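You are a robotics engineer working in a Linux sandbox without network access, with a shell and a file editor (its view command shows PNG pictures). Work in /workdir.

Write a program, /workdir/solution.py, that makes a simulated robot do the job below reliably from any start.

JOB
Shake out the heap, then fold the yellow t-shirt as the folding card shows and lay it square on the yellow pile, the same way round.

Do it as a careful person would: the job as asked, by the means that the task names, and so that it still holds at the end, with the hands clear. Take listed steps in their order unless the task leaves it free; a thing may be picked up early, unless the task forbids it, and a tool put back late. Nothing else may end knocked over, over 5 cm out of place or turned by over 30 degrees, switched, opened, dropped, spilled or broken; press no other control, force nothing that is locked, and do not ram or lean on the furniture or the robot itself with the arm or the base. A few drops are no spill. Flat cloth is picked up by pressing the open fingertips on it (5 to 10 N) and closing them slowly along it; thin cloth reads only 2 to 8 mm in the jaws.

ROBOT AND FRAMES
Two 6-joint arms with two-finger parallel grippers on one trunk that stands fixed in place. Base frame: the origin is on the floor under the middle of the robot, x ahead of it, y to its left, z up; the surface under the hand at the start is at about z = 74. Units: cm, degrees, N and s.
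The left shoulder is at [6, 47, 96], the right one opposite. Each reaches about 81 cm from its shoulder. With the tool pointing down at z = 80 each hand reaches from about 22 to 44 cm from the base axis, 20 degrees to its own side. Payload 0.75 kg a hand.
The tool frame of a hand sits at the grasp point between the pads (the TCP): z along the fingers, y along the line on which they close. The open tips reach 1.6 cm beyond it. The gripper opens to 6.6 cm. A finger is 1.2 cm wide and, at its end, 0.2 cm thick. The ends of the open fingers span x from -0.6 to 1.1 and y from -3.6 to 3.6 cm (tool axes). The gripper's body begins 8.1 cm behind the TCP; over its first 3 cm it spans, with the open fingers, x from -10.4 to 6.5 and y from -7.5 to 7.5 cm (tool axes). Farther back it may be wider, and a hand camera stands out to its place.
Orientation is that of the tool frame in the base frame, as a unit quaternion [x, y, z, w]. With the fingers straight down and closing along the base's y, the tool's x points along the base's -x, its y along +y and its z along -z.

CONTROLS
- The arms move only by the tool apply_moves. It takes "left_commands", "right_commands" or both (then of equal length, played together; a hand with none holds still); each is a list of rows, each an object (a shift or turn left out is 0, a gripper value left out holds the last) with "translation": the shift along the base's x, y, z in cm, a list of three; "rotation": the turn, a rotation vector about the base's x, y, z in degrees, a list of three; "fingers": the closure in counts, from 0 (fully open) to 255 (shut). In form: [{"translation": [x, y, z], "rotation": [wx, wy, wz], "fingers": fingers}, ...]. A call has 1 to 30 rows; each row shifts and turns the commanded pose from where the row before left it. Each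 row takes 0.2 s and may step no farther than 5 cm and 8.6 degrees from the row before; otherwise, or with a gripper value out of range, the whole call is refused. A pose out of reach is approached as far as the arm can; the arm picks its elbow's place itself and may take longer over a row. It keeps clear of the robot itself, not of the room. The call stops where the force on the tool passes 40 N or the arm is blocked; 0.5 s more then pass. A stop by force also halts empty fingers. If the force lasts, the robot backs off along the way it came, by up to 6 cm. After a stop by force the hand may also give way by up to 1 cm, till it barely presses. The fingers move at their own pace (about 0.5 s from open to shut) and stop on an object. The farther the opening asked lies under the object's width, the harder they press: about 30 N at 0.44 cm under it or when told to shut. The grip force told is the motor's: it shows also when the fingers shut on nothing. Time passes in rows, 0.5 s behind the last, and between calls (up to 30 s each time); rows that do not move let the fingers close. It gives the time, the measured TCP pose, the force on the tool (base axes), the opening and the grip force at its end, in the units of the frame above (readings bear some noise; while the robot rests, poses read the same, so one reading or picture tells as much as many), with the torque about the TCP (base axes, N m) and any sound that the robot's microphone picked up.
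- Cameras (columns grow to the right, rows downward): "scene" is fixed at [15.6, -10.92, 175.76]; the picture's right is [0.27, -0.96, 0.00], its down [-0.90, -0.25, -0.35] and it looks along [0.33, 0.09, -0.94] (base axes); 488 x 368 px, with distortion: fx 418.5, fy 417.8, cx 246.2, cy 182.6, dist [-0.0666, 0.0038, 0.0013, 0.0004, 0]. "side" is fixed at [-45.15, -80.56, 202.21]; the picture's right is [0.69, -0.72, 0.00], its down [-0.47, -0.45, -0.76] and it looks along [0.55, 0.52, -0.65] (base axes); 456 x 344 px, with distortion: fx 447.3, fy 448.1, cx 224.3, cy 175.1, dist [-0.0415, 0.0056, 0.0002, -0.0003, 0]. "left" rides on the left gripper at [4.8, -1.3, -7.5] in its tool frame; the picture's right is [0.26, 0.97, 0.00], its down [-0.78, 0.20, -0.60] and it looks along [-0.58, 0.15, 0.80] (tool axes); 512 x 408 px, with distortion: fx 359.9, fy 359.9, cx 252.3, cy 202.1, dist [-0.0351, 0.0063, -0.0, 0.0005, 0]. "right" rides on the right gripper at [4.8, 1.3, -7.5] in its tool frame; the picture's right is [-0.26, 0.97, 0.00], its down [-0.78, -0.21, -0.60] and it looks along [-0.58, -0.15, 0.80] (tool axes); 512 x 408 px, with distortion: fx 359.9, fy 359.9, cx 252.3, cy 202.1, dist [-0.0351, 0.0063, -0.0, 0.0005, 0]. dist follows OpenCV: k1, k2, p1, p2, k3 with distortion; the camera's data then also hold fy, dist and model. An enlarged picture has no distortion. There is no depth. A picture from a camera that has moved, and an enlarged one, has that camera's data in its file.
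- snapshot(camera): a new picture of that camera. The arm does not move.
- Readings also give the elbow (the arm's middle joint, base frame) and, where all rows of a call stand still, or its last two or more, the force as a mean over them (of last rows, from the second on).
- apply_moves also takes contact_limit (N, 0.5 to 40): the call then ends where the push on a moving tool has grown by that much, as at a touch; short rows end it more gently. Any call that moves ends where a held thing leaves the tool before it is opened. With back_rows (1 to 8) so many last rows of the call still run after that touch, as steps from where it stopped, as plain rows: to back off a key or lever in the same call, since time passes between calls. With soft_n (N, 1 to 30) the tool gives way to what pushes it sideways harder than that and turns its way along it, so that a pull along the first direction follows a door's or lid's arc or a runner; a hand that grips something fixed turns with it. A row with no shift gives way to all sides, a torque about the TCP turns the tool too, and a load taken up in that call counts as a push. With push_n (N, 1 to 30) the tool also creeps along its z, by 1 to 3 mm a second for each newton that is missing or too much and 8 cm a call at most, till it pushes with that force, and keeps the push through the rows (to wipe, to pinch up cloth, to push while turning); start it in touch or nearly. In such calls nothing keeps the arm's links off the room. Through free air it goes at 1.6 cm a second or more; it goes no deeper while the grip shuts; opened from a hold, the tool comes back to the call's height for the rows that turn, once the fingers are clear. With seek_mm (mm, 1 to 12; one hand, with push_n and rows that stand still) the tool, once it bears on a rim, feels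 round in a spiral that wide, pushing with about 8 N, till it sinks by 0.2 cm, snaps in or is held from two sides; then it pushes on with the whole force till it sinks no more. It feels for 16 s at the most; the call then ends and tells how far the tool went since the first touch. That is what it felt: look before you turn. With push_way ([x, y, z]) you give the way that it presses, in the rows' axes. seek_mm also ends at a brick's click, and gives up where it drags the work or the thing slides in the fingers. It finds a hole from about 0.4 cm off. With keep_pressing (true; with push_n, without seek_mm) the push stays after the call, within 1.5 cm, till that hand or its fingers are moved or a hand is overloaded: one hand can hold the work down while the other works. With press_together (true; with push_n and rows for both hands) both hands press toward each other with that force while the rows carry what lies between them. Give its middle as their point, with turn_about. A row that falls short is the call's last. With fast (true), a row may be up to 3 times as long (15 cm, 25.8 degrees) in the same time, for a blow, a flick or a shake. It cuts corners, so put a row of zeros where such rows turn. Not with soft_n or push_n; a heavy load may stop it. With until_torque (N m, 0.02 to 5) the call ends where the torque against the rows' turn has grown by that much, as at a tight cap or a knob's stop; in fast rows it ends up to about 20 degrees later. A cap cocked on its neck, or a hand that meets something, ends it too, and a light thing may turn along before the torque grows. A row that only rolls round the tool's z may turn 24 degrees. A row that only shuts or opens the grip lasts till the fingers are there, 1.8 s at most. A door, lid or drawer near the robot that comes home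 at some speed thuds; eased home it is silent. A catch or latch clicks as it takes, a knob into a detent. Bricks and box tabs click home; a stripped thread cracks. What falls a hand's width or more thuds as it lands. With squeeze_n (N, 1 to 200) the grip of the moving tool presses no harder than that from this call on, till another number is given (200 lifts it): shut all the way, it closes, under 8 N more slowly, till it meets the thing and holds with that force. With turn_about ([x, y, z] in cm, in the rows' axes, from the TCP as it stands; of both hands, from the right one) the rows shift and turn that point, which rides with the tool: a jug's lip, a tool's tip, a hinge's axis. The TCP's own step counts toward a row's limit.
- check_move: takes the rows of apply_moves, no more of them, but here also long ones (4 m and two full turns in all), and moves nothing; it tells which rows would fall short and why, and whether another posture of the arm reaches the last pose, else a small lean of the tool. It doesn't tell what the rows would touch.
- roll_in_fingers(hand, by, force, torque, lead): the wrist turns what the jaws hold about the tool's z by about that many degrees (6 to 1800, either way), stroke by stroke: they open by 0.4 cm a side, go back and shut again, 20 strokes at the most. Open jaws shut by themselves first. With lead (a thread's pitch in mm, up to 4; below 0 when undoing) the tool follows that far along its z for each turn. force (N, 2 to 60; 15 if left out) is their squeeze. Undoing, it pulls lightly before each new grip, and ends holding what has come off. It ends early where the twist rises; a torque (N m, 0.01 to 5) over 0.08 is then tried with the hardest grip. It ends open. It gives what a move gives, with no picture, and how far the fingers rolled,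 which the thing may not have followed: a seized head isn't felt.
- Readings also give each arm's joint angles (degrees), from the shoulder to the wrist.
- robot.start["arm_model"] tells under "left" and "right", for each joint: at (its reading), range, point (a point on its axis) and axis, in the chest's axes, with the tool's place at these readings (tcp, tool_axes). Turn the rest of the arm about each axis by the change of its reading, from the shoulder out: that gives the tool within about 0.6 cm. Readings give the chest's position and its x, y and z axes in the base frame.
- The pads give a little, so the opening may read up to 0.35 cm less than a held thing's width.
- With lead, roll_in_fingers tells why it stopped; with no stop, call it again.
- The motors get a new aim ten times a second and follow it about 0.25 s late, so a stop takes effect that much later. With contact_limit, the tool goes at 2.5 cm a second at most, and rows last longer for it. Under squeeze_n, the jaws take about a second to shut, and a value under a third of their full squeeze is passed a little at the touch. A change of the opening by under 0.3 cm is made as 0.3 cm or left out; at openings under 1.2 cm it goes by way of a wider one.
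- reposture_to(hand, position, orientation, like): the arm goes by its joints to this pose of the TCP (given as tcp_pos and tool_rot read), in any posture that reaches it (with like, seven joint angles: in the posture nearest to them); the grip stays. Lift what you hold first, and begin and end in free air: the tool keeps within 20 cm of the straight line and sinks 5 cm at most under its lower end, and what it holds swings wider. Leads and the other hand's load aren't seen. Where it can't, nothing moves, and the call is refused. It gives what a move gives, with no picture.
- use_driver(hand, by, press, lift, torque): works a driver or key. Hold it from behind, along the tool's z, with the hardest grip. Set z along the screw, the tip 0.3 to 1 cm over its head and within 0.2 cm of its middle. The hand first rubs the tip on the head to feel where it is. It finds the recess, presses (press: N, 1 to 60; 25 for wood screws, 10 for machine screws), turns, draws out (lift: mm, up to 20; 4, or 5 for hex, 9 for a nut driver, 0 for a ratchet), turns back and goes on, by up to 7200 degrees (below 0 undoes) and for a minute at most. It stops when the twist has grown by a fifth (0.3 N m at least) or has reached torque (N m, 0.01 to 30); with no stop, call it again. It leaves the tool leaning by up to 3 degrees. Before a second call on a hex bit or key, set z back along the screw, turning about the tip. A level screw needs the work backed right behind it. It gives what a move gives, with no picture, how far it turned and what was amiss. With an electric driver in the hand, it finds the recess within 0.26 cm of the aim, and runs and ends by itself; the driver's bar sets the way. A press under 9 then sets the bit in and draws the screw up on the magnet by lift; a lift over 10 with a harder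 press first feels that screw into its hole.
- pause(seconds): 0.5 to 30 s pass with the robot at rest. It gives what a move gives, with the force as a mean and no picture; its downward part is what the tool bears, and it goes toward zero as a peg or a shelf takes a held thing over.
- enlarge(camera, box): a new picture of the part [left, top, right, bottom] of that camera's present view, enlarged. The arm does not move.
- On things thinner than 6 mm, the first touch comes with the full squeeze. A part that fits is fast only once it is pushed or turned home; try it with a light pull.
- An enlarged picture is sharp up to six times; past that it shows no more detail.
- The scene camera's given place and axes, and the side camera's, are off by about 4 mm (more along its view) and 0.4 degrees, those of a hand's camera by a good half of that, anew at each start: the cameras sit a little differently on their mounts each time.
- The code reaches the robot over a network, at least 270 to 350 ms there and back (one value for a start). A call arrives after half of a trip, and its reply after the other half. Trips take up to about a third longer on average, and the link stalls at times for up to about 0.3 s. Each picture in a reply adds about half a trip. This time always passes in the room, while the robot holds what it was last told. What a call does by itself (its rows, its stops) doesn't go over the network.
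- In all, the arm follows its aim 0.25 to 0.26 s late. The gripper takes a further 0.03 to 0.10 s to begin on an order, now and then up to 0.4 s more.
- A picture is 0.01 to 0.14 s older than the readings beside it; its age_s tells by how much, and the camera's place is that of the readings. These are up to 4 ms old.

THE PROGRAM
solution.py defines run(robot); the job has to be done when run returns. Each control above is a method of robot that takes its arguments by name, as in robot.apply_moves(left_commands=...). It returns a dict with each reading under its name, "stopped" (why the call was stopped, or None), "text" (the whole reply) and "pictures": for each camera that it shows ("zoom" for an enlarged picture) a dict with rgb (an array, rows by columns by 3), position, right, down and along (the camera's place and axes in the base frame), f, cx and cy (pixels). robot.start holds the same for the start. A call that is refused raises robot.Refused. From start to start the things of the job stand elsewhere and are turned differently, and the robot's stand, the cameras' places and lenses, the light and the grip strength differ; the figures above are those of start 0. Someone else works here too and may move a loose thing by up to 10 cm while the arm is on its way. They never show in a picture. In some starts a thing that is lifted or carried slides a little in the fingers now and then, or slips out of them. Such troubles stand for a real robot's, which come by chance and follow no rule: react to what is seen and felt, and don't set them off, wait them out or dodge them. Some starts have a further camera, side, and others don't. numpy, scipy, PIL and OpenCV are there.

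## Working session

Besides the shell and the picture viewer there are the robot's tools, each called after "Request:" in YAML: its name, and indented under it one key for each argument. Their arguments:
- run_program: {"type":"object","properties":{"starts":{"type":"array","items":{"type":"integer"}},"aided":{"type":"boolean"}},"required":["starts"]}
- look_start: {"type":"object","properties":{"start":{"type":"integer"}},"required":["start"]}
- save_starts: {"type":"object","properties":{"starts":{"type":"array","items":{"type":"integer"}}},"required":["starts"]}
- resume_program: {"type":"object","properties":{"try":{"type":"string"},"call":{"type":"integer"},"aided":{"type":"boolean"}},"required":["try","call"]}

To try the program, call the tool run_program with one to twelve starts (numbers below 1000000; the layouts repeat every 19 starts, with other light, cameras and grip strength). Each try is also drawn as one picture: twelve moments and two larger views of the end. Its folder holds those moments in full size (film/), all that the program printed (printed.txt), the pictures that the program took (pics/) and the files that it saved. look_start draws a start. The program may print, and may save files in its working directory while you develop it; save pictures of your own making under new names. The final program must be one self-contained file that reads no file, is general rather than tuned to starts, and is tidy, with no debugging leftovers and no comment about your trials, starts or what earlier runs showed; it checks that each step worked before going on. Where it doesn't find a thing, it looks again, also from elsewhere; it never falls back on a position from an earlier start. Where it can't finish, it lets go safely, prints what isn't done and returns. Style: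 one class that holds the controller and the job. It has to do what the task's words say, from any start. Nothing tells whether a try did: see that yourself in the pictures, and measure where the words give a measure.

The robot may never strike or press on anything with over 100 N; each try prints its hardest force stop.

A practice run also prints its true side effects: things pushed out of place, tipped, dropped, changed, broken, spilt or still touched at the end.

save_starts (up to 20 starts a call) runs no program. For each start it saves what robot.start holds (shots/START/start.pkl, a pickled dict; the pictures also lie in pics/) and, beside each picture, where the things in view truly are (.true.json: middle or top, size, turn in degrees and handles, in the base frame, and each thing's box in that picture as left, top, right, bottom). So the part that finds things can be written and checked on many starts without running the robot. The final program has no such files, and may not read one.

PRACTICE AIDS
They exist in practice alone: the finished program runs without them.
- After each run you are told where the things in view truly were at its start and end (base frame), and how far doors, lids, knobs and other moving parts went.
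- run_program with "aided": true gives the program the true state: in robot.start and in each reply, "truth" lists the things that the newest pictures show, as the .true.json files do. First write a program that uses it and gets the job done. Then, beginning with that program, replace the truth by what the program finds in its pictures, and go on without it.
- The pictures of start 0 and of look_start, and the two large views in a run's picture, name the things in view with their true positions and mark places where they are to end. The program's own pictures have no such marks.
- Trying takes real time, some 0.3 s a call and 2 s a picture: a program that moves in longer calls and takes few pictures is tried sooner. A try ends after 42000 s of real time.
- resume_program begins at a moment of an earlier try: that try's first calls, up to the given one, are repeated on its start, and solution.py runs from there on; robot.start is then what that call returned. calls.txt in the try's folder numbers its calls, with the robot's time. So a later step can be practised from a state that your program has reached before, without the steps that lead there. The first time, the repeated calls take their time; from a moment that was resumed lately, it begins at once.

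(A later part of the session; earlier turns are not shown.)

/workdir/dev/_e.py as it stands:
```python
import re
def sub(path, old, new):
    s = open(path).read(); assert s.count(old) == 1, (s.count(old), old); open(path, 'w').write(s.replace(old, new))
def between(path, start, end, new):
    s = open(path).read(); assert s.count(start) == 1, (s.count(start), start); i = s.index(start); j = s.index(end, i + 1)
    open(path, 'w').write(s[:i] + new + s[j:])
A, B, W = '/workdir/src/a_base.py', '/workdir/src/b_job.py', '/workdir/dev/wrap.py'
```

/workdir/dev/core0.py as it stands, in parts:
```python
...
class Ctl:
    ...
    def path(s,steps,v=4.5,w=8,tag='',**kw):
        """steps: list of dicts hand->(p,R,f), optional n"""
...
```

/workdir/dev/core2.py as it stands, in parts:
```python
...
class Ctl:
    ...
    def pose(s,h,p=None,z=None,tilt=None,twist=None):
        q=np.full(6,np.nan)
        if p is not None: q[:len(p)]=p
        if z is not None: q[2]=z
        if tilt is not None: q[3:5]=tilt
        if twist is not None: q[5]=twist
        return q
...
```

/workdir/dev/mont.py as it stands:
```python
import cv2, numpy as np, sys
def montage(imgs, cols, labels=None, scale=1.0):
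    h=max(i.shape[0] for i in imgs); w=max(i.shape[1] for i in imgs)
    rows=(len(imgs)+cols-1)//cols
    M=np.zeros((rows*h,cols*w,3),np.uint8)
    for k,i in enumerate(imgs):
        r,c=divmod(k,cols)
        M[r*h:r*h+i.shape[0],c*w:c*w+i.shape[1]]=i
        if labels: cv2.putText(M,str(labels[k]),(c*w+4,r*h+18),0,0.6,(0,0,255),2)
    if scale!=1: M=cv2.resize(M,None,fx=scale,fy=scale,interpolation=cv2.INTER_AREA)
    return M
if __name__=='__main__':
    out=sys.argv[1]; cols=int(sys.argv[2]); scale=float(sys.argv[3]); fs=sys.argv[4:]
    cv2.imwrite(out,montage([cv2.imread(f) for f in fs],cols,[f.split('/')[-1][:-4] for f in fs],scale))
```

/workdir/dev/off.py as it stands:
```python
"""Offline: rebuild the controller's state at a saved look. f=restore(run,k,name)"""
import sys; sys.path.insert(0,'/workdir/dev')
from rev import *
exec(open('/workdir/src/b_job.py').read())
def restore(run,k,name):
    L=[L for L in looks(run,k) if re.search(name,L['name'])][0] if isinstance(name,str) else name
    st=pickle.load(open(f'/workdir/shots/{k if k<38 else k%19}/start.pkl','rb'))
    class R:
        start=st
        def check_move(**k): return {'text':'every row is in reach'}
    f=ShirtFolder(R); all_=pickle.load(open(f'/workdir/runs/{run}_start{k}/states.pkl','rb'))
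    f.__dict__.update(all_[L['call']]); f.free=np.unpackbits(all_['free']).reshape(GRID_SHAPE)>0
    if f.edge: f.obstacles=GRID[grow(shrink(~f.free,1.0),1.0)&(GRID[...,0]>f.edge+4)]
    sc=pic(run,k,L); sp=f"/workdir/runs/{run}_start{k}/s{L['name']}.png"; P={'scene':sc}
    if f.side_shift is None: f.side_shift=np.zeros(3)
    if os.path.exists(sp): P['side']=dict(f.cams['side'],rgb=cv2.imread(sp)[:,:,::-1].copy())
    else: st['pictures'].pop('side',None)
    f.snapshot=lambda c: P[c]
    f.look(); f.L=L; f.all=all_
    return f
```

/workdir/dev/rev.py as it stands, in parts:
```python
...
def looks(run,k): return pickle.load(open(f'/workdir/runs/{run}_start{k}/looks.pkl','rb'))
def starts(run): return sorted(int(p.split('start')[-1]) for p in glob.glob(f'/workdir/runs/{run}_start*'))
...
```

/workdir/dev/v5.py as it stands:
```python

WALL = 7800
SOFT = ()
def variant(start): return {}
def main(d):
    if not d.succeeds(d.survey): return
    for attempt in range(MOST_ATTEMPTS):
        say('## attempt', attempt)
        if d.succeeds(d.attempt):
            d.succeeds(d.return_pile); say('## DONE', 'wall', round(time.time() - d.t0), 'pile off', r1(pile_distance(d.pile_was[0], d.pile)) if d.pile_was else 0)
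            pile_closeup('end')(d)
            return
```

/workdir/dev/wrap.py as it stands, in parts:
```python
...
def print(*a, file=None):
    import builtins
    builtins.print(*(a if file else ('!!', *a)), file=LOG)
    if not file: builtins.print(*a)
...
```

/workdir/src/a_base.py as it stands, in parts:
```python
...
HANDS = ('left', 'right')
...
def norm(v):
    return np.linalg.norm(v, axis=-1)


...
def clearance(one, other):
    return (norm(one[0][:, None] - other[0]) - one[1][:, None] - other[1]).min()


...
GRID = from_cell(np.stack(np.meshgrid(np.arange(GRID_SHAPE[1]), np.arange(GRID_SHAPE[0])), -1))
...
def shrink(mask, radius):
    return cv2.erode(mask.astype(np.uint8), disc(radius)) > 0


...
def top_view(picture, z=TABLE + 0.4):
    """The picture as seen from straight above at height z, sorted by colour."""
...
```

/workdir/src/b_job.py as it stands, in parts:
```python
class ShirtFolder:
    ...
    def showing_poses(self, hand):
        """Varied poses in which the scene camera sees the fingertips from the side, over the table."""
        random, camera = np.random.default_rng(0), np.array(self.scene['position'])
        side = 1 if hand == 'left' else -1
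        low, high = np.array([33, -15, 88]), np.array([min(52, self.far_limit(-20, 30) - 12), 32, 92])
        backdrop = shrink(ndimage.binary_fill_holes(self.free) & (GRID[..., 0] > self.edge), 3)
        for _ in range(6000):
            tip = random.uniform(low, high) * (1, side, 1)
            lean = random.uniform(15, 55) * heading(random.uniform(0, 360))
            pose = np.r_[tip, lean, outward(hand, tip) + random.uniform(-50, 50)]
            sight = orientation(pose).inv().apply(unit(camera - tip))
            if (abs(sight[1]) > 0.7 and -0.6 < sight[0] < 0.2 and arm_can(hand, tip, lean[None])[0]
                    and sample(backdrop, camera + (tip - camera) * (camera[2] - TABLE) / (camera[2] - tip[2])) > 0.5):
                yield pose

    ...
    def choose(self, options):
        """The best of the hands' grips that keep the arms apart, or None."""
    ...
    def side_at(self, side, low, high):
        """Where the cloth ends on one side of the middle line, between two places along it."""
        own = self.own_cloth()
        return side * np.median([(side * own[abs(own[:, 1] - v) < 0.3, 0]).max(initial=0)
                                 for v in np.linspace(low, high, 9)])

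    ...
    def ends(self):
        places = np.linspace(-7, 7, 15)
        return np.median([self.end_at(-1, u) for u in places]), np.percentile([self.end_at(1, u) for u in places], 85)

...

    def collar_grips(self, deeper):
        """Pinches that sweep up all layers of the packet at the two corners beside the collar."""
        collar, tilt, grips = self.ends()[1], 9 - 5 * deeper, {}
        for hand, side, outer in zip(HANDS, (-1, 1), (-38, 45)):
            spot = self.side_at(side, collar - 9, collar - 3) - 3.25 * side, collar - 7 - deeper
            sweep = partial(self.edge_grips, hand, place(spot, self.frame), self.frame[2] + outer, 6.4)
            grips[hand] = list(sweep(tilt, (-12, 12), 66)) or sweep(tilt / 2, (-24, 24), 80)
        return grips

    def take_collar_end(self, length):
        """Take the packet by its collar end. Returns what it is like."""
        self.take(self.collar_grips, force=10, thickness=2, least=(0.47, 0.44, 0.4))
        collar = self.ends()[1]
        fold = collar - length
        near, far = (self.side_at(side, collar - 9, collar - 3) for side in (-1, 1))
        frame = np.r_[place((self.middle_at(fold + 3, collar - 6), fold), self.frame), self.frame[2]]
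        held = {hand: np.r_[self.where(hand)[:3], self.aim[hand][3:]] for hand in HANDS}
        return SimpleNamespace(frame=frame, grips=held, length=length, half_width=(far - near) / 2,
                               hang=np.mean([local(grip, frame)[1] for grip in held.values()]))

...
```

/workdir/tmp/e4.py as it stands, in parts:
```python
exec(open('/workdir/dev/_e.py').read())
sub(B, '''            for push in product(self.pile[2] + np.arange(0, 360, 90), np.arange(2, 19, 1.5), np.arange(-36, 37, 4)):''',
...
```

View /workdir/tmp/a.png

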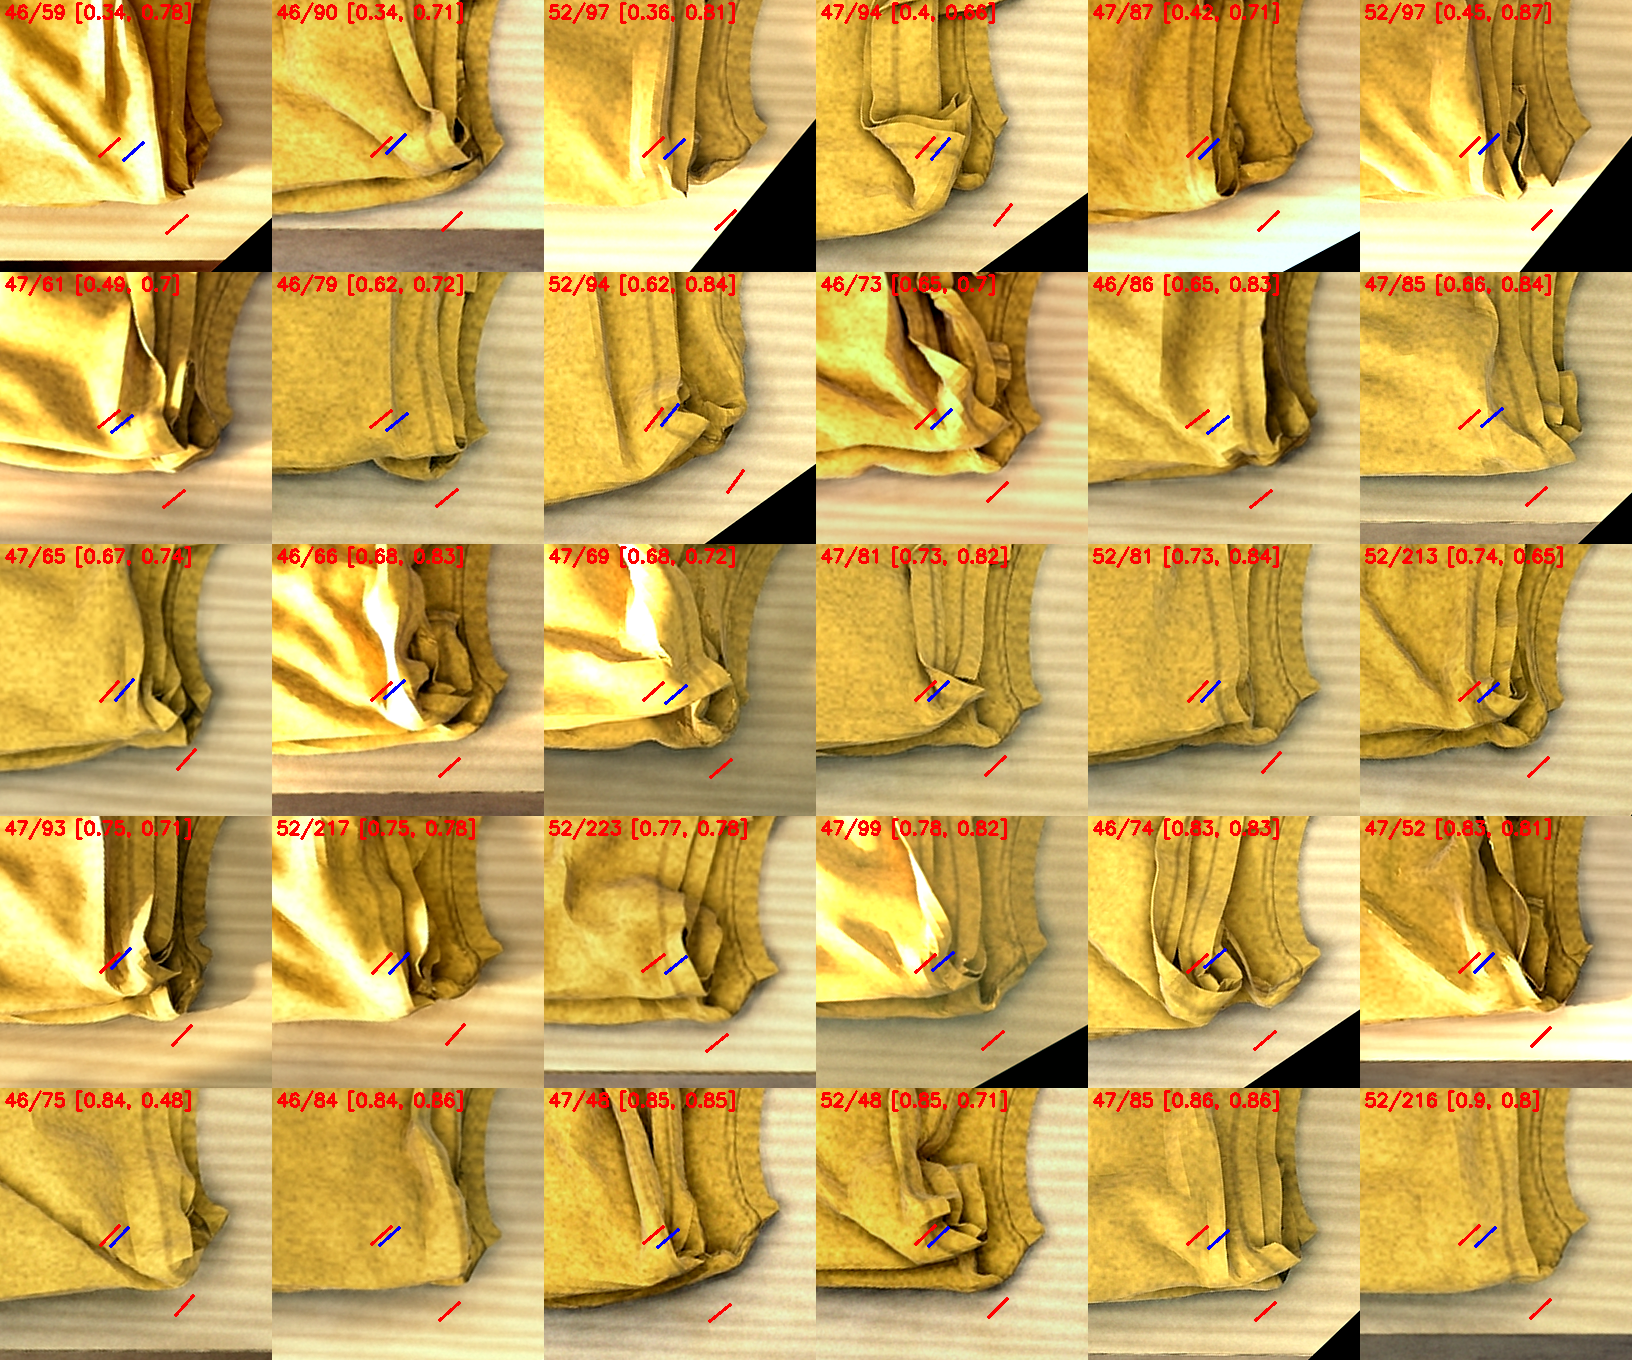

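```bash
cd /workdir; cat > tmp/e5.py <<'EOF'
exec(open('/workdir/dev/_e.py').read())
sub(B, "backdrop = shrink(ndimage.binary_fill_holes(self.free) & (GRID[..., 0] > self.edge), 3)", "backdrop = shrink(ndimage.binary_fill_holes(self.free) & top_view(self.scene).seen & (GRID[..., 0] > self.edge), 3)")
sub(B, '''    def collar_grips(self, deeper):''', '''    def side_at_collar(self, side):
        """Where the packet ends on one side, near its collar; there its lower half may be the narrower one."""
        collar = self.ends()[1]
        body, shoulder = (side * self.side_at(side, collar - far, collar - near) for far, near in ((9, 3), (3.3, 2.5)))
        return side * np.clip(shoulder + 0.35, body - 1.1, body)

    def collar_grips(self, deeper):''')
sub(B, "spot = self.side_at(side, collar - 9, collar - 3) - 3.25 * side, collar - 7 - deeper", "spot = self.side_at_collar(side) - (3.25 + 1.2 * deeper) * side, collar - 7")
sub(B, "near, far = (self.side_at(side, collar - 9, collar - 3) for side in (-1, 1))", "near, far = map(self.side_at_collar, (-1, 1))")
EOF
python tmp/e5.py; cat > tmp/cg.py <<'EOF'
import sys; sys.path.insert(0,'/workdir/dev')
from off import *
for run in sys.argv[1].split(','):
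  for k in starts(run):
    log=open(f'/workdir/runs/{run}_start{k}/log.txt').read()
    for m in re.finditer(r'== stack call (\d+)',log):
        n=int(m.group(1)); ws=re.findall(r"widths (\[.*?\])",log[m.end():].split('\n==')[0])
        f=restore(run,k,[L for L in looks(run,k) if L['call']<=n][-1]); collar=f.ends()[1]
        sh=[round(float(s*(f.side_at(s,collar-9,collar-3)-f.side_at_collar(s))),1) for s in(-1,1)]
        g=f.choose({h:list(v) for h,v in f.collar_grips(0).items()}); out=''
        if g:
            out=f"gap {norm((g['left'].pose-g['right'].pose)[:2]):.1f} clear {clearance(g['left'].bulk,g['right'].bulk):.1f} L {g['left'].pose[3:].round()} R {g['right'].pose[3:].round()} retry"
            for h,o in(HANDS,HANDS[::-1]):
                f.held={o}; f.aim[o]=g[o].pose
                out+=' '+h[0]+''.join('+' if f.choose({h:f.collar_grips(d)[h]}) else '-' for d in(.4,.8))
        print(run,k,ws,'shift',sh,out,flush=True)
EOF
(python tmp/cg.py 046,052 > tmp/p1.txt 2>&1 & python tmp/cg.py 047 > tmp/p2.txt 2>&1; wait); cat tmp/p1.txt tmp/p2.txt; grep -B12 "slipped" runs/052_start217/log.txt | cut -c1-170 | head -16;  BOX=75,15,30,-50 PX=3 COLS=7 python dev/rev.py 052 'first|hang|take_side|spread|shake' 217
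```

```text
046 59 ['[0.34, 0.78]', '[0.5]'] shift [-0.0, 0.0] gap 13.6 clear 4.7 L [ 20.  -8. -47.] R [-6.  7. 44.] retry l++ r++
046 66 ['[0.68, 0.83]'] shift [0.3, 0.0] gap 12.4 clear 3.7 L [ 20. -10. -51.] R [-6.  7. 41.] retry l++ r+-
046 73 ['[0.65, 0.7]'] shift [-0.0, 0.0] gap 12.1 clear 3.2 L [ 20.  -8. -46.] R [-6.  7. 44.] retry l++ r++
046 74 ['[0.83, 0.83]'] shift [0.8, 0.0] gap 11.1 clear 2.7 L [ 21. -11. -49.] R [-6.  7. 44.] retry l++ r++
046 75 ['[0.84, 0.48]'] shift [-0.0, 0.1] gap 14.1 clear 4.8 L [ 18.  -4. -43.] R [-7.  6. 50.] retry l++ r++
046 79 ['[0.62, 0.72]'] shift [-0.0, 0.0] gap 12.4 clear 2.8 L [ 19.  -6. -44.] R [-6.  7. 39.] retry l++ r+-
046 84 ['[0.84, 0.86]'] shift [-0.0, 0.0] gap 13.1 clear 3.4 L [ 16.  -5. -48.] R [-6.  7. 41.] retry l++ r++
046 86 ['[0.65, 0.83]'] shift [0.7, 0.2] gap 13.0 clear 4.2 L [ 22.  -9. -45.] R [-6.  7. 43.] retry l++ r++
046 90 ['[0.34, 0.71]', '[0.27]', '[0.2]'] shift [0.6, 0.0] gap 11.8 clear 2.7 L [ 19.  -8. -49.] R [-6.  7. 42.] retry l++ r+-
052 48 ['[0.85, 0.71]'] shift [-0.0, 0.4] gap 12.1 clear 3.2 L [ 20.  -8. -45.] R [-6.  6. 44.] retry l++ r++
052 81 ['[0.73, 0.84]'] shift [-0.0, 0.6] gap 11.9 clear 2.6 L [ 19.  -6. -44.] R [-6.  7. 43.] retry l++ r+-
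052 94 ['[0.62, 0.84]'] shift [0.7, 0.0] gap 12.2 clear 3.1 L [ 26.  -8. -37.] R [-3. 12. 55.] retry l++ r+-
052 97 ['[0.36, 0.81]', '[0.36]', '[0.33]'] shift [1.1, 0.0] gap 11.1 clear 2.1 L [ 21.  -8. -45.] R [-6.  6. 44.] retry l++ r--
052 97 ['[0.45, 0.87]'] shift [0.3, 0.0] gap 12.0 clear 2.9 L [ 21.  -7. -42.] R [-6.  6. 44.] retry l++ r+-
052 213 ['[0.74, 0.65]'] shift [0.1, 0.9] gap 12.1 clear 3.2 L [ 22.  -9. -45.] R [-6.  7. 40.] retry l++ r++
052 216 ['[0.9, 0.8]'] shift [0.0, 0.1] gap 14.0 clear 5.1 L [ 23. -11. -46.] R [-3.  9. 44.] retry l++ r++
052 217 ['[0.75, 0.78]'] shift [0.6, 0.7] gap 10.8 clear 1.4 L [ 18.  -4. -43.] R [-7.  6. 46.] retry l++ r+-
052 223 ['[0.77, 0.78]'] shift [-0.0, 0.0] gap 12.2 clear 3.8 L [ 21. -12. -51.] R [-6.  7. 41.] retry l++ r++
047 48 ['[0.85, 0.85]'] shift [0.9, 0.0] gap 11.4 clear 3.1 L [ 21. -11. -49.] R [-6.  6. 44.] retry l++ r++
047 52 ['[0.83, 0.81]'] shift [-0.0, 0.2] gap 11.7 clear 2.2 L [ 19.  -7. -46.] R [-5.  8. 44.] retry l++ r--
047 61 ['[0.49, 0.7]'] shift [0.3, 0.5] gap 13.5 clear 3.7 L [ 16.  -6. -54.] R [-5.  7. 36.] retry l++ r++
047 65 ['[0.67, 0.74]'] shift [-0.0, 0.2] gap 11.9 clear 2.4 L [ 19.  -5. -42.] R [-6.  6. 44.] retry l++ r--
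047 69 ['[0.68, 0.72]'] shift [-0.0, 0.0] gap 13.2 clear 4.1 L [ 19.  -8. -49.] R [-6.  7. 43.] retry l++ r++
047 81 ['[0.73, 0.82]'] shift [-0.0, 0.1] gap 12.0 clear 3.1 L [ 20.  -8. -47.] R [-6.  7. 42.] retry l++ r++
047 85 ['[0.66, 0.84]'] shift [-0.0, 0.0] gap 13.1 clear 3.9 L [ 20.  -9. -49.] R [-4.  9. 45.] retry l++ r++
047 85 ['[0.86, 0.86]'] shift [-0.0, 0.0] gap 13.3 clear 4.0 L [ 21. -11. -49.] R [-2. 11. 44.] retry l++ r++
047 87 ['[0.42, 0.71]', '[0.46]'] shift [0.9, 0.0] gap 11.0 clear 2.6 L [ 21. -10. -48.] R [-6.  7. 43.] retry l++ r++
047 93 ['[0.75, 0.71]'] shift [-0.0, 0.0] gap 13.1 clear 3.1 L [ 16.  -3. -45.] R [-6.  6. 44.] retry l++ r++
047 94 ['[0.4, 0.66]', '[0.8]'] shift [1.1, 0.0] gap 11.0 clear 2.9 L [ 26. -10. -40.] R [-6.  7. 52.] retry l++ r--
047 99 ['[0.78, 0.82]'] shift [0.3, 0.2] gap 12.9 clear 3.3 L [ 17.  -6. -49.] R [-6.  7. 40.] retry l++ r++
[141] turn_over 10r wall 3038 t 293.8  left joints allow a turn about the tool's z of: [200.0, -150.0] | right joints allow a turn about the tool's z of: [170.0, -170.0]
     l [50.5, 5.8, 126.6, 48.0, -46.1, -18.9] err [0.5, -0.3, -2.4] F [-0.6, -0.5, -1.6] w 0.37 q [43, 16, 0, 50, -1, 48, 25]
     r [51.0, -35.6, 124.3, 34.1, 10.3, 11.4] err [0.9, -0.5, -1.2] F [0.5, 1.2, 0.1] w 0.17 q [14, 8, 0, 48, 4, 90, 4]
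[142] turn_over 12r wall 3070 t 297.2  left joints allow a turn about the tool's z of: [200.0, -150.0] | right joints allow a turn about the tool's z of: [170.0, -170.0]
     l [50.4, 5.9, 126.6, 47.5, -46.6, -19.5] err [0.4, -0.3, -2.4] F [-0.5, -0.2, -1.2] w 0.37 q [43, 15, 0, 51, 0, 48, 24]
     r [51.1, -35.5, 124.7, 34.5, 10.5, 11.6] err [1.0, -0.4, -0.8] F [0.9, -0.6, -0.9] w 0.17 q [14, 9, 0, 46, 4, 90, 4]
[143] turn_over 7r wall 3088 t 299.5  left joints allow a turn about the tool's z of: [190.0, -160.0] | right joints allow a turn about the tool's z of: [180.0, -170.0]
     l [64.4, 6.4, 120.1, 66.1, -49.7, -19.6] err [-0.5, 0.2, -0.8] F [1.6, -1.0, 0.6] w 0.37 q [35, 30, 0, 52, 7, 16, 11]
     r [76.1, -34.1, 116.7, 70.3, 14.8, 12.2] err [0.5, -0.3, -0.7] F [-2.6, -0.4, -0.4] w 0.14 q [10, 33, 0, 46, 4, 30, -4]
[144] turn_over 20r wall 3147 t 304.5 stopped in row 20 (right hand): the held thing left the tool; the commanded pose is now the measured one 
     l [25.8, 7.0, 79.8, -0.4, -0.6, -18.8] err [-0.5, 0.8, 0.6] F [0.7, -0.5, 0.1] w 0.37 q [64, 31, 0, 95, -3, 55, 47]
     r [30.1, -36.1, 80.2, 0.5, 0.0, 11.3] err [0.2, -0.8, 1.0] F [0.4, 1.1, 1.3] w 0.0 q [24, 5, 0, 137, 2, 38, 11]
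!! EXPECT the shirt slipped from the fingers
!! A step went wrong: the shirt slipped from the fingers.
33
```

```bash
cd /workdir; wc -l src/*.py dev/wrap.py dev/v5.py; cat dev/build.sh; sed -n 1,330p src/a_base.py
```

```text
  553 src/a_base.py
 1045 src/b_job.py
  148 dev/wrap.py
   12 dev/v5.py
 1758 total
#!/bin/bash
cd /workdir && cat src/a_base.py src/b_job.py dev/wrap.py dev/$1.py > solution.py && python -m py_compile solution.py && echo built $1
"""Shake out a t-shirt, fold it as the card shows and lay it square on its pile.

Lengths are in cm and angles in degrees. A hand's pose is six numbers: the place
of its fingertips, the lean of its fingers (a vector in the table's plane) and
its twist (the bearing of the side that faces away from its camera).
"""
from contextlib import suppress
from functools import partial
from itertools import islice, product
from types import SimpleNamespace

import cv2
import numpy as np
from scipy import ndimage
from scipy.spatial import cKDTree
from scipy.spatial.transform import Rotation
from scipy.stats import theilslopes

HANDS = ('left', 'right')
MOST_ATTEMPTS, PATIENCE = 12, 1800
TABLE = 74.0
UP, RISE = np.eye(3)[2], np.eye(6)[2]
ROBOT_FRONT, FURTHEST, DECK_EDGE = 19.4, 70.0, (18.0, 82.0)
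SHOULDER = {'left': np.array([6.0, 47.0, 96.0]), 'right': np.array([6.0, -47.0, 96.0])}
PARKED = {'left': (20, 62, 104), 'right': (20, -66, 104)}
UPPER_ARM, FOREARM, HAND, FINGERTIP = 30.6, 30.0, 21.6, 1.6
FULL_OPENING, PLAIN_SPEED = 6.6, 4.5
FINGERS_DOWN = Rotation.from_quat([0, 1, 0, 0])
LEANS = np.array(sorted(np.arange(-60, 130.5, 0.5), key=abs))

# Likely errors: five joints of each arm, then the scene camera's place and direction.
ERROR_SIZES = np.r_[np.radians([1.5, 1.0, 1.0, 3.5, 2.0] * 2), [0.4] * 3, np.radians([0.4] * 3)]

# The flat shirt, as (across, toward the collar) from the middle between its sleeve tips.
HALF_OUTLINE = np.array([(0, 10.6), (5.8, 12.5), (14.7, 8.8), (21, 5), (26, 0),
                         (21, -7.8), (17, -7), (17, -35), (0, -35)])
OUTLINE = np.vstack([HALF_OUTLINE, HALF_OUTLINE[-2::-1] * (-1, 1)])
SLEEVE_TIP, HEM_CORNER, MID_SHOULDER = HALF_OUTLINE[4], HALF_OUTLINE[7], np.array([12, 9.9])

# A folded shirt, as (across, toward the collar) from its middle.
FOLDED_HALF = np.array([10.1, 12.2])
PRINT_SPOT = np.array([0.4, -3.1])
PILE_SKEW = -3.5
PILE_TOP = TABLE + 4.1

# Pictures are redrawn as top views on this grid.
PIXELS, FAR_LEFT, GRID_SHAPE = 5, np.array([90.0, 65.0]), (400, 680)
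OPEN_AREA = 750 * PIXELS ** 2


def expect(condition, complaint):
    if not condition:
        raise RuntimeError(complaint)


def norm(v):
    return np.linalg.norm(v, axis=-1)


def unit(v):
    return np.asarray(v, float) / np.maximum(norm(v), 1e-9)[..., None]


def heading(angle):
    return np.stack([np.cos(np.radians(angle)), np.sin(np.radians(angle))], -1)


def bearing(v):
    return np.degrees(np.arctan2(v[1], v[0]))


def wrap(angle, period=360):
    return (angle + period / 2) % period - period / 2


def at(point, z):
    return np.array([point[0], point[1], z], float)


def axes(angle):
    """Rows: a shirt's across and collar directions, when its collar points along angle."""
    return np.array([heading(angle + 90), heading(angle)])


def place(local, frame):
    """From a shirt's own coordinates to the table's; frame is (x, y, collar bearing)."""
    return frame[:2] + np.asarray(local) @ axes(frame[2])


def local(points, frame):
    return (np.asarray(points)[..., :2] - frame[:2]) @ axes(frame[2]).T


# ---------------------------------------------------------------- arm geometry

def swing(lean):
    lean = np.asarray(lean, float)
    return Rotation.from_rotvec(np.stack([lean[..., 1], -lean[..., 0], 0 * lean[..., 0]], -1), degrees=True)


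def lean_of(direction):
    return unit(direction[:2]) * np.degrees(np.arctan2(norm(direction[:2]), -direction[2]))


def orientation(pose):
    return swing(pose[3:5]) * Rotation.from_euler('z', pose[5], degrees=True) * FINGERS_DOWN


def outward(hand, point):
    return bearing(np.asarray(point)[:2] - SHOULDER[hand][:2])


def limbs(hand, tip, direction):
    """The wrist as seen from the shoulder, and the forearm's direction."""
    wrist = tip - HAND * direction - SHOULDER[hand]
    span = norm(wrist)
    bend = np.arccos(np.clip((FOREARM ** 2 + span ** 2 - UPPER_ARM ** 2) / (2 * FOREARM * span), -1, 1))
    pitch = (np.arctan2(wrist[..., 2], norm(wrist[..., :2])) - bend)[..., None]
    return wrist, np.concatenate([unit(wrist[..., :2]) * np.cos(pitch), np.sin(pitch)], -1)


def arm_can(hand, tip, leans, stretch=57.5):
    """For each lean: the arm reaches tip, and its wrist stays bent downward."""
    direction = swing(leans).apply(-UP)
    wrist, forearm = limbs(hand, tip, direction)
    straight = (direction * forearm).sum(-1)
    downward = (np.cross(forearm, direction) * np.cross(UP, wrist)).sum(-1) > 0
    return ((norm(wrist) <= stretch) & (norm(wrist[..., :2]) > 14) & downward
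            & (straight < np.cos(np.radians(15))) & (straight > -0.4))


def wrist_turn(hand, pose):
    """The angle of an arm's last joint."""
    rotation, roughly = orientation(pose), pose[5] - outward(hand, pose)
    direction = rotation.apply(UP)
    x, y, _ = rotation.inv().apply(np.cross(limbs(hand, pose[:3], direction)[1], direction))
    return roughly + wrap(bearing((y, -x)) - roughly)


def within_reach(hand, pose):
    """The nearest pose that the arm can take: leaning first, and only then falling short."""
    pose = np.array(pose, float)
    for _ in range(200):
        away = pose[:3] - SHOULDER[hand]
        leans = pose[3:5] + LEANS[:, None] * unit(away[:2])
        for stretch in (57.5, 58.2, 58.8):
            possible = arm_can(hand, pose[:3], leans, stretch)
            if possible.any():
                pose[3:5] = leans[possible.argmax()]
                turn = wrist_turn(hand, pose)
                pose[5] += np.clip(turn, -168, 168) - turn
                return pose
        pose[:2] -= 0.25 * unit(away[:2]) * np.sign(norm(away) - 45)
    return pose


def bulk(hand, pose):
    """Balls that enclose a gripper and its forearm: their middles and radii."""
    rotation = orientation(pose)
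    wrist, forearm = limbs(hand, pose[:3], rotation.apply(UP))
    gripper = pose[:3] + rotation.apply([(0, 0, -11), (0, 0, -16), (-8, 0, -11.5)])
    middles = np.vstack([gripper, SHOULDER[hand] + wrist - np.array([[0], [8], [16]]) * forearm])
    return middles, np.array([6.3, 6.3, 3.2, 5, 4.5, 4.5])


def off_deck(pose):
    """How far a gripper stays from the deck that carries the arms."""
    parts = pose[:3] + orientation(pose).apply([(-8, 0, -11.5), (5, 0, -9.5), (0, 5, -11.2), (0, -5, -11.2), (0, 0, -18)])
    return (norm(np.maximum(parts[:, ::2] - DECK_EDGE, 0)) - (3.2, 2, 3.2, 3.2, 5)).min()


def off_body(pose):
    """Whether a gripper at the table's height keeps the distance that the robot demands from its own body."""
    return pose[0] + orientation(pose).apply([(0.5, 4, -8), (0.5, -4, -8)])[:, 0].min() > 21.2


def clearance(one, other):
    return (norm(one[0][:, None] - other[0]) - one[1][:, None] - other[1]).min()


def kept_apart(poses):
    """Poses for both hands, with the grippers leaning away from each other as far as is needed."""
    poses = {hand: within_reach(hand, pose) for hand, pose in poses.items()}
    for _ in range(20):
        left, right = (bulk(hand, poses[hand]) for hand in HANDS)
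        if clearance(left, right) > 1.2:
            break
        apart = unit((left[0][0] - right[0][0])[:2]) + (0, 1)
        for hand, sign in zip(HANDS, (-1, 1)):
            leaned = within_reach(hand, poses[hand] + np.r_[0, 0, 0, 2 * sign * apart, 0])
            if off_deck(leaned) > 1:
                poses[hand] = leaned
    return poses


def resampled(route, where, marks=None):
    marks = np.linspace(0, 1, len(route)) if marks is None else marks
    return np.stack([np.interp(where, marks, column) for column in np.transpose(route)], -1)


def arc(start, end, height):
    """Poses from start to end along half an ellipse."""
    angle = np.linspace(0, np.pi, 13)[1:, None]
    return start + (end - start) * (1 - np.cos(angle)) / 2 + np.sin(angle) * height * RISE


def trailing(length, height, friction=0.7):
    """How far behind a hand the end of a cloth lies, when the hand draws it over the table at that height."""
    middle = length + friction * height
    lying = middle - np.sqrt(middle ** 2 - length ** 2 + height ** 2)
    tension = friction * lying + 1e-6
    return lying + tension * np.arcsinh((length - lying) / tension)


def error_terms(hand, tip, direction, camera):
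    """How errors of the arms' joints and of the camera's mount shift a hand in the picture, and turn it."""
    wrist, forearm = limbs(hand, tip, direction)
    level = unit(np.cross(UP, wrist))
    joint_axes = np.array([UP, level, level, forearm, unit(np.cross(forearm, direction))])
    pivots = SHOULDER[hand] + np.array([0 * UP, 0 * UP, wrist - FOREARM * forearm, wrist, wrist])
    own = slice(5 * HANDS.index(hand), 5 * HANDS.index(hand) + 5)
    shift, turn = np.zeros((2, 3, len(ERROR_SIZES)))
    shift[:, own], turn[:, own] = np.cross(joint_axes, tip - pivots).T, joint_axes.T
    ray = tip - camera
    shift[:, 10:] = np.hstack([np.eye(3), np.cross(np.eye(3), ray).T])
    return shift[:2] - np.outer(ray[:2] / ray[2], shift[2]), turn


def fit_errors(terms, measured):
    """The most plausible errors that explain the measurements; stray ones count for little."""
    terms, measured = np.array(terms) * ERROR_SIZES / 0.12, np.array(measured) / 0.12
    weight = np.ones(len(measured))
    for _ in range(10):
        errors = np.linalg.solve(terms.T * weight @ terms + np.eye(len(ERROR_SIZES)), terms.T * weight @ measured)
        weight = 1 / (1 + ((terms @ errors - measured) / 2) ** 2)
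    return errors * ERROR_SIZES


# ---------------------------------------------------------------- pictures

def to_cell(points):
    return ((FAR_LEFT - np.asarray(points)[..., :2]) * PIXELS)[..., ::-1]


def from_cell(cells):
    return FAR_LEFT - np.asarray(cells)[..., ::-1] / PIXELS


GRID = from_cell(np.stack(np.meshgrid(np.arange(GRID_SHAPE[1]), np.arange(GRID_SHAPE[0])), -1))


def sample(image, points):
    cells = np.moveaxis(to_cell(points)[..., ::-1], -1, 0)
    return ndimage.map_coordinates(image.astype(np.float32), cells.reshape(2, -1), order=1).reshape(cells.shape[1:])


def disc(radius):
    size = 2 * round(radius * PIXELS) + 1
    return cv2.getStructuringElement(cv2.MORPH_ELLIPSE, (size, size))


def grow(mask, radius):
    return cv2.dilate(mask.astype(np.uint8), disc(radius)) > 0


def shrink(mask, radius):
    return cv2.erode(mask.astype(np.uint8), disc(radius)) > 0


def depth_in(mask):
    """Distance from the mask's border: positive inside it, negative outside."""
    inside, outside = (cv2.distanceTransform(m.astype(np.uint8), cv2.DIST_L2, 5) for m in (mask, ~mask))
    return (inside - outside - np.where(mask, 0.5, -0.5)) / PIXELS


def largest(mask):
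    labels, count = ndimage.label(mask)
    return labels == 1 + np.bincount(labels.ravel())[1:].argmax() if count else mask


def border(mask):
    return mask & ~ndimage.binary_erosion(mask)


def normals(mask, points):
    """The ways out of a mask at points on its border."""
    down, right = np.gradient(ndimage.gaussian_filter(depth_in(mask), 0.8 * PIXELS))
    return unit(np.stack([sample(down, points), sample(right, points)], -1))


def cloth_in(view):
    cloth = ndimage.binary_fill_holes(shrink(grow(view.yellow, 0.4), 0.4) | grow(view.purple, 0.6) & grow(view.yellow, 6))
    return cloth & (GRID[..., 0] > ROBOT_FRONT) & (GRID[..., 0] < FURTHEST)


def project(picture, points):
    offset = np.asarray(points, float) - picture['position']
    x, y = (offset @ picture[axis] / (offset @ picture['along']) for axis in ('right', 'down'))
    if picture.get('dist') is not None:
        k1, k2, p1, p2, k3 = picture['dist']
        r2 = x * x + y * y
        gain = 1 + k1 * r2 + k2 * r2 ** 2 + k3 * r2 ** 3
        x, y = (x * gain + 2 * p1 * x * y + p2 * (r2 + 2 * x * x),
                y * gain + p1 * (r2 + 2 * y * y) + 2 * p2 * x * y)
    return np.stack([picture['f'] * x + picture['cx'], picture.get('fy', picture['f']) * y + picture['cy']], -1)


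def wood_tint(green, tint, seen):
    """The table's tint at each brightness: it fades where sunlight nearly blinds the camera."""
    even = ndimage.maximum_filter(green, 7) - ndimage.minimum_filter(green, 7) < 0.13 * green
    plain = seen & even & (green > 60)
    counts = np.histogram2d(green[plain], tint[plain], [np.arange(0, 261, 4), np.arange(0.1, 0.581, 0.01)])[0]
    counts = ndimage.gaussian_filter(counts, (0.7, 1.2))
    commonest = 11 + counts[:, 11:].sum(0).argmax()
    first = counts[:, commonest].argmax()
    ridge = np.zeros(len(counts))
    for levels in (range(first, len(counts)), range(first, -1, -1)):
        index = commonest
        for level in levels:
            lowest = max(index - 4, 0)
            near = counts[level, lowest:index + 4]
            if near.max() > 4:
                index = lowest + near.argmax()
            ridge[level] = 0.105 + 0.01 * index
    return np.interp(green, np.arange(2, 260, 4), ndimage.gaussian_filter1d(ridge, 1))


def glaring_cloth(glare, cloth, blue):
    """The glare that lies on cloth: an edge parts it from the table, and it is not just as bright as that."""
    near = glare & (depth_in(cloth) > -9) & (GRID[..., 0] < FURTHEST - 10)
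```

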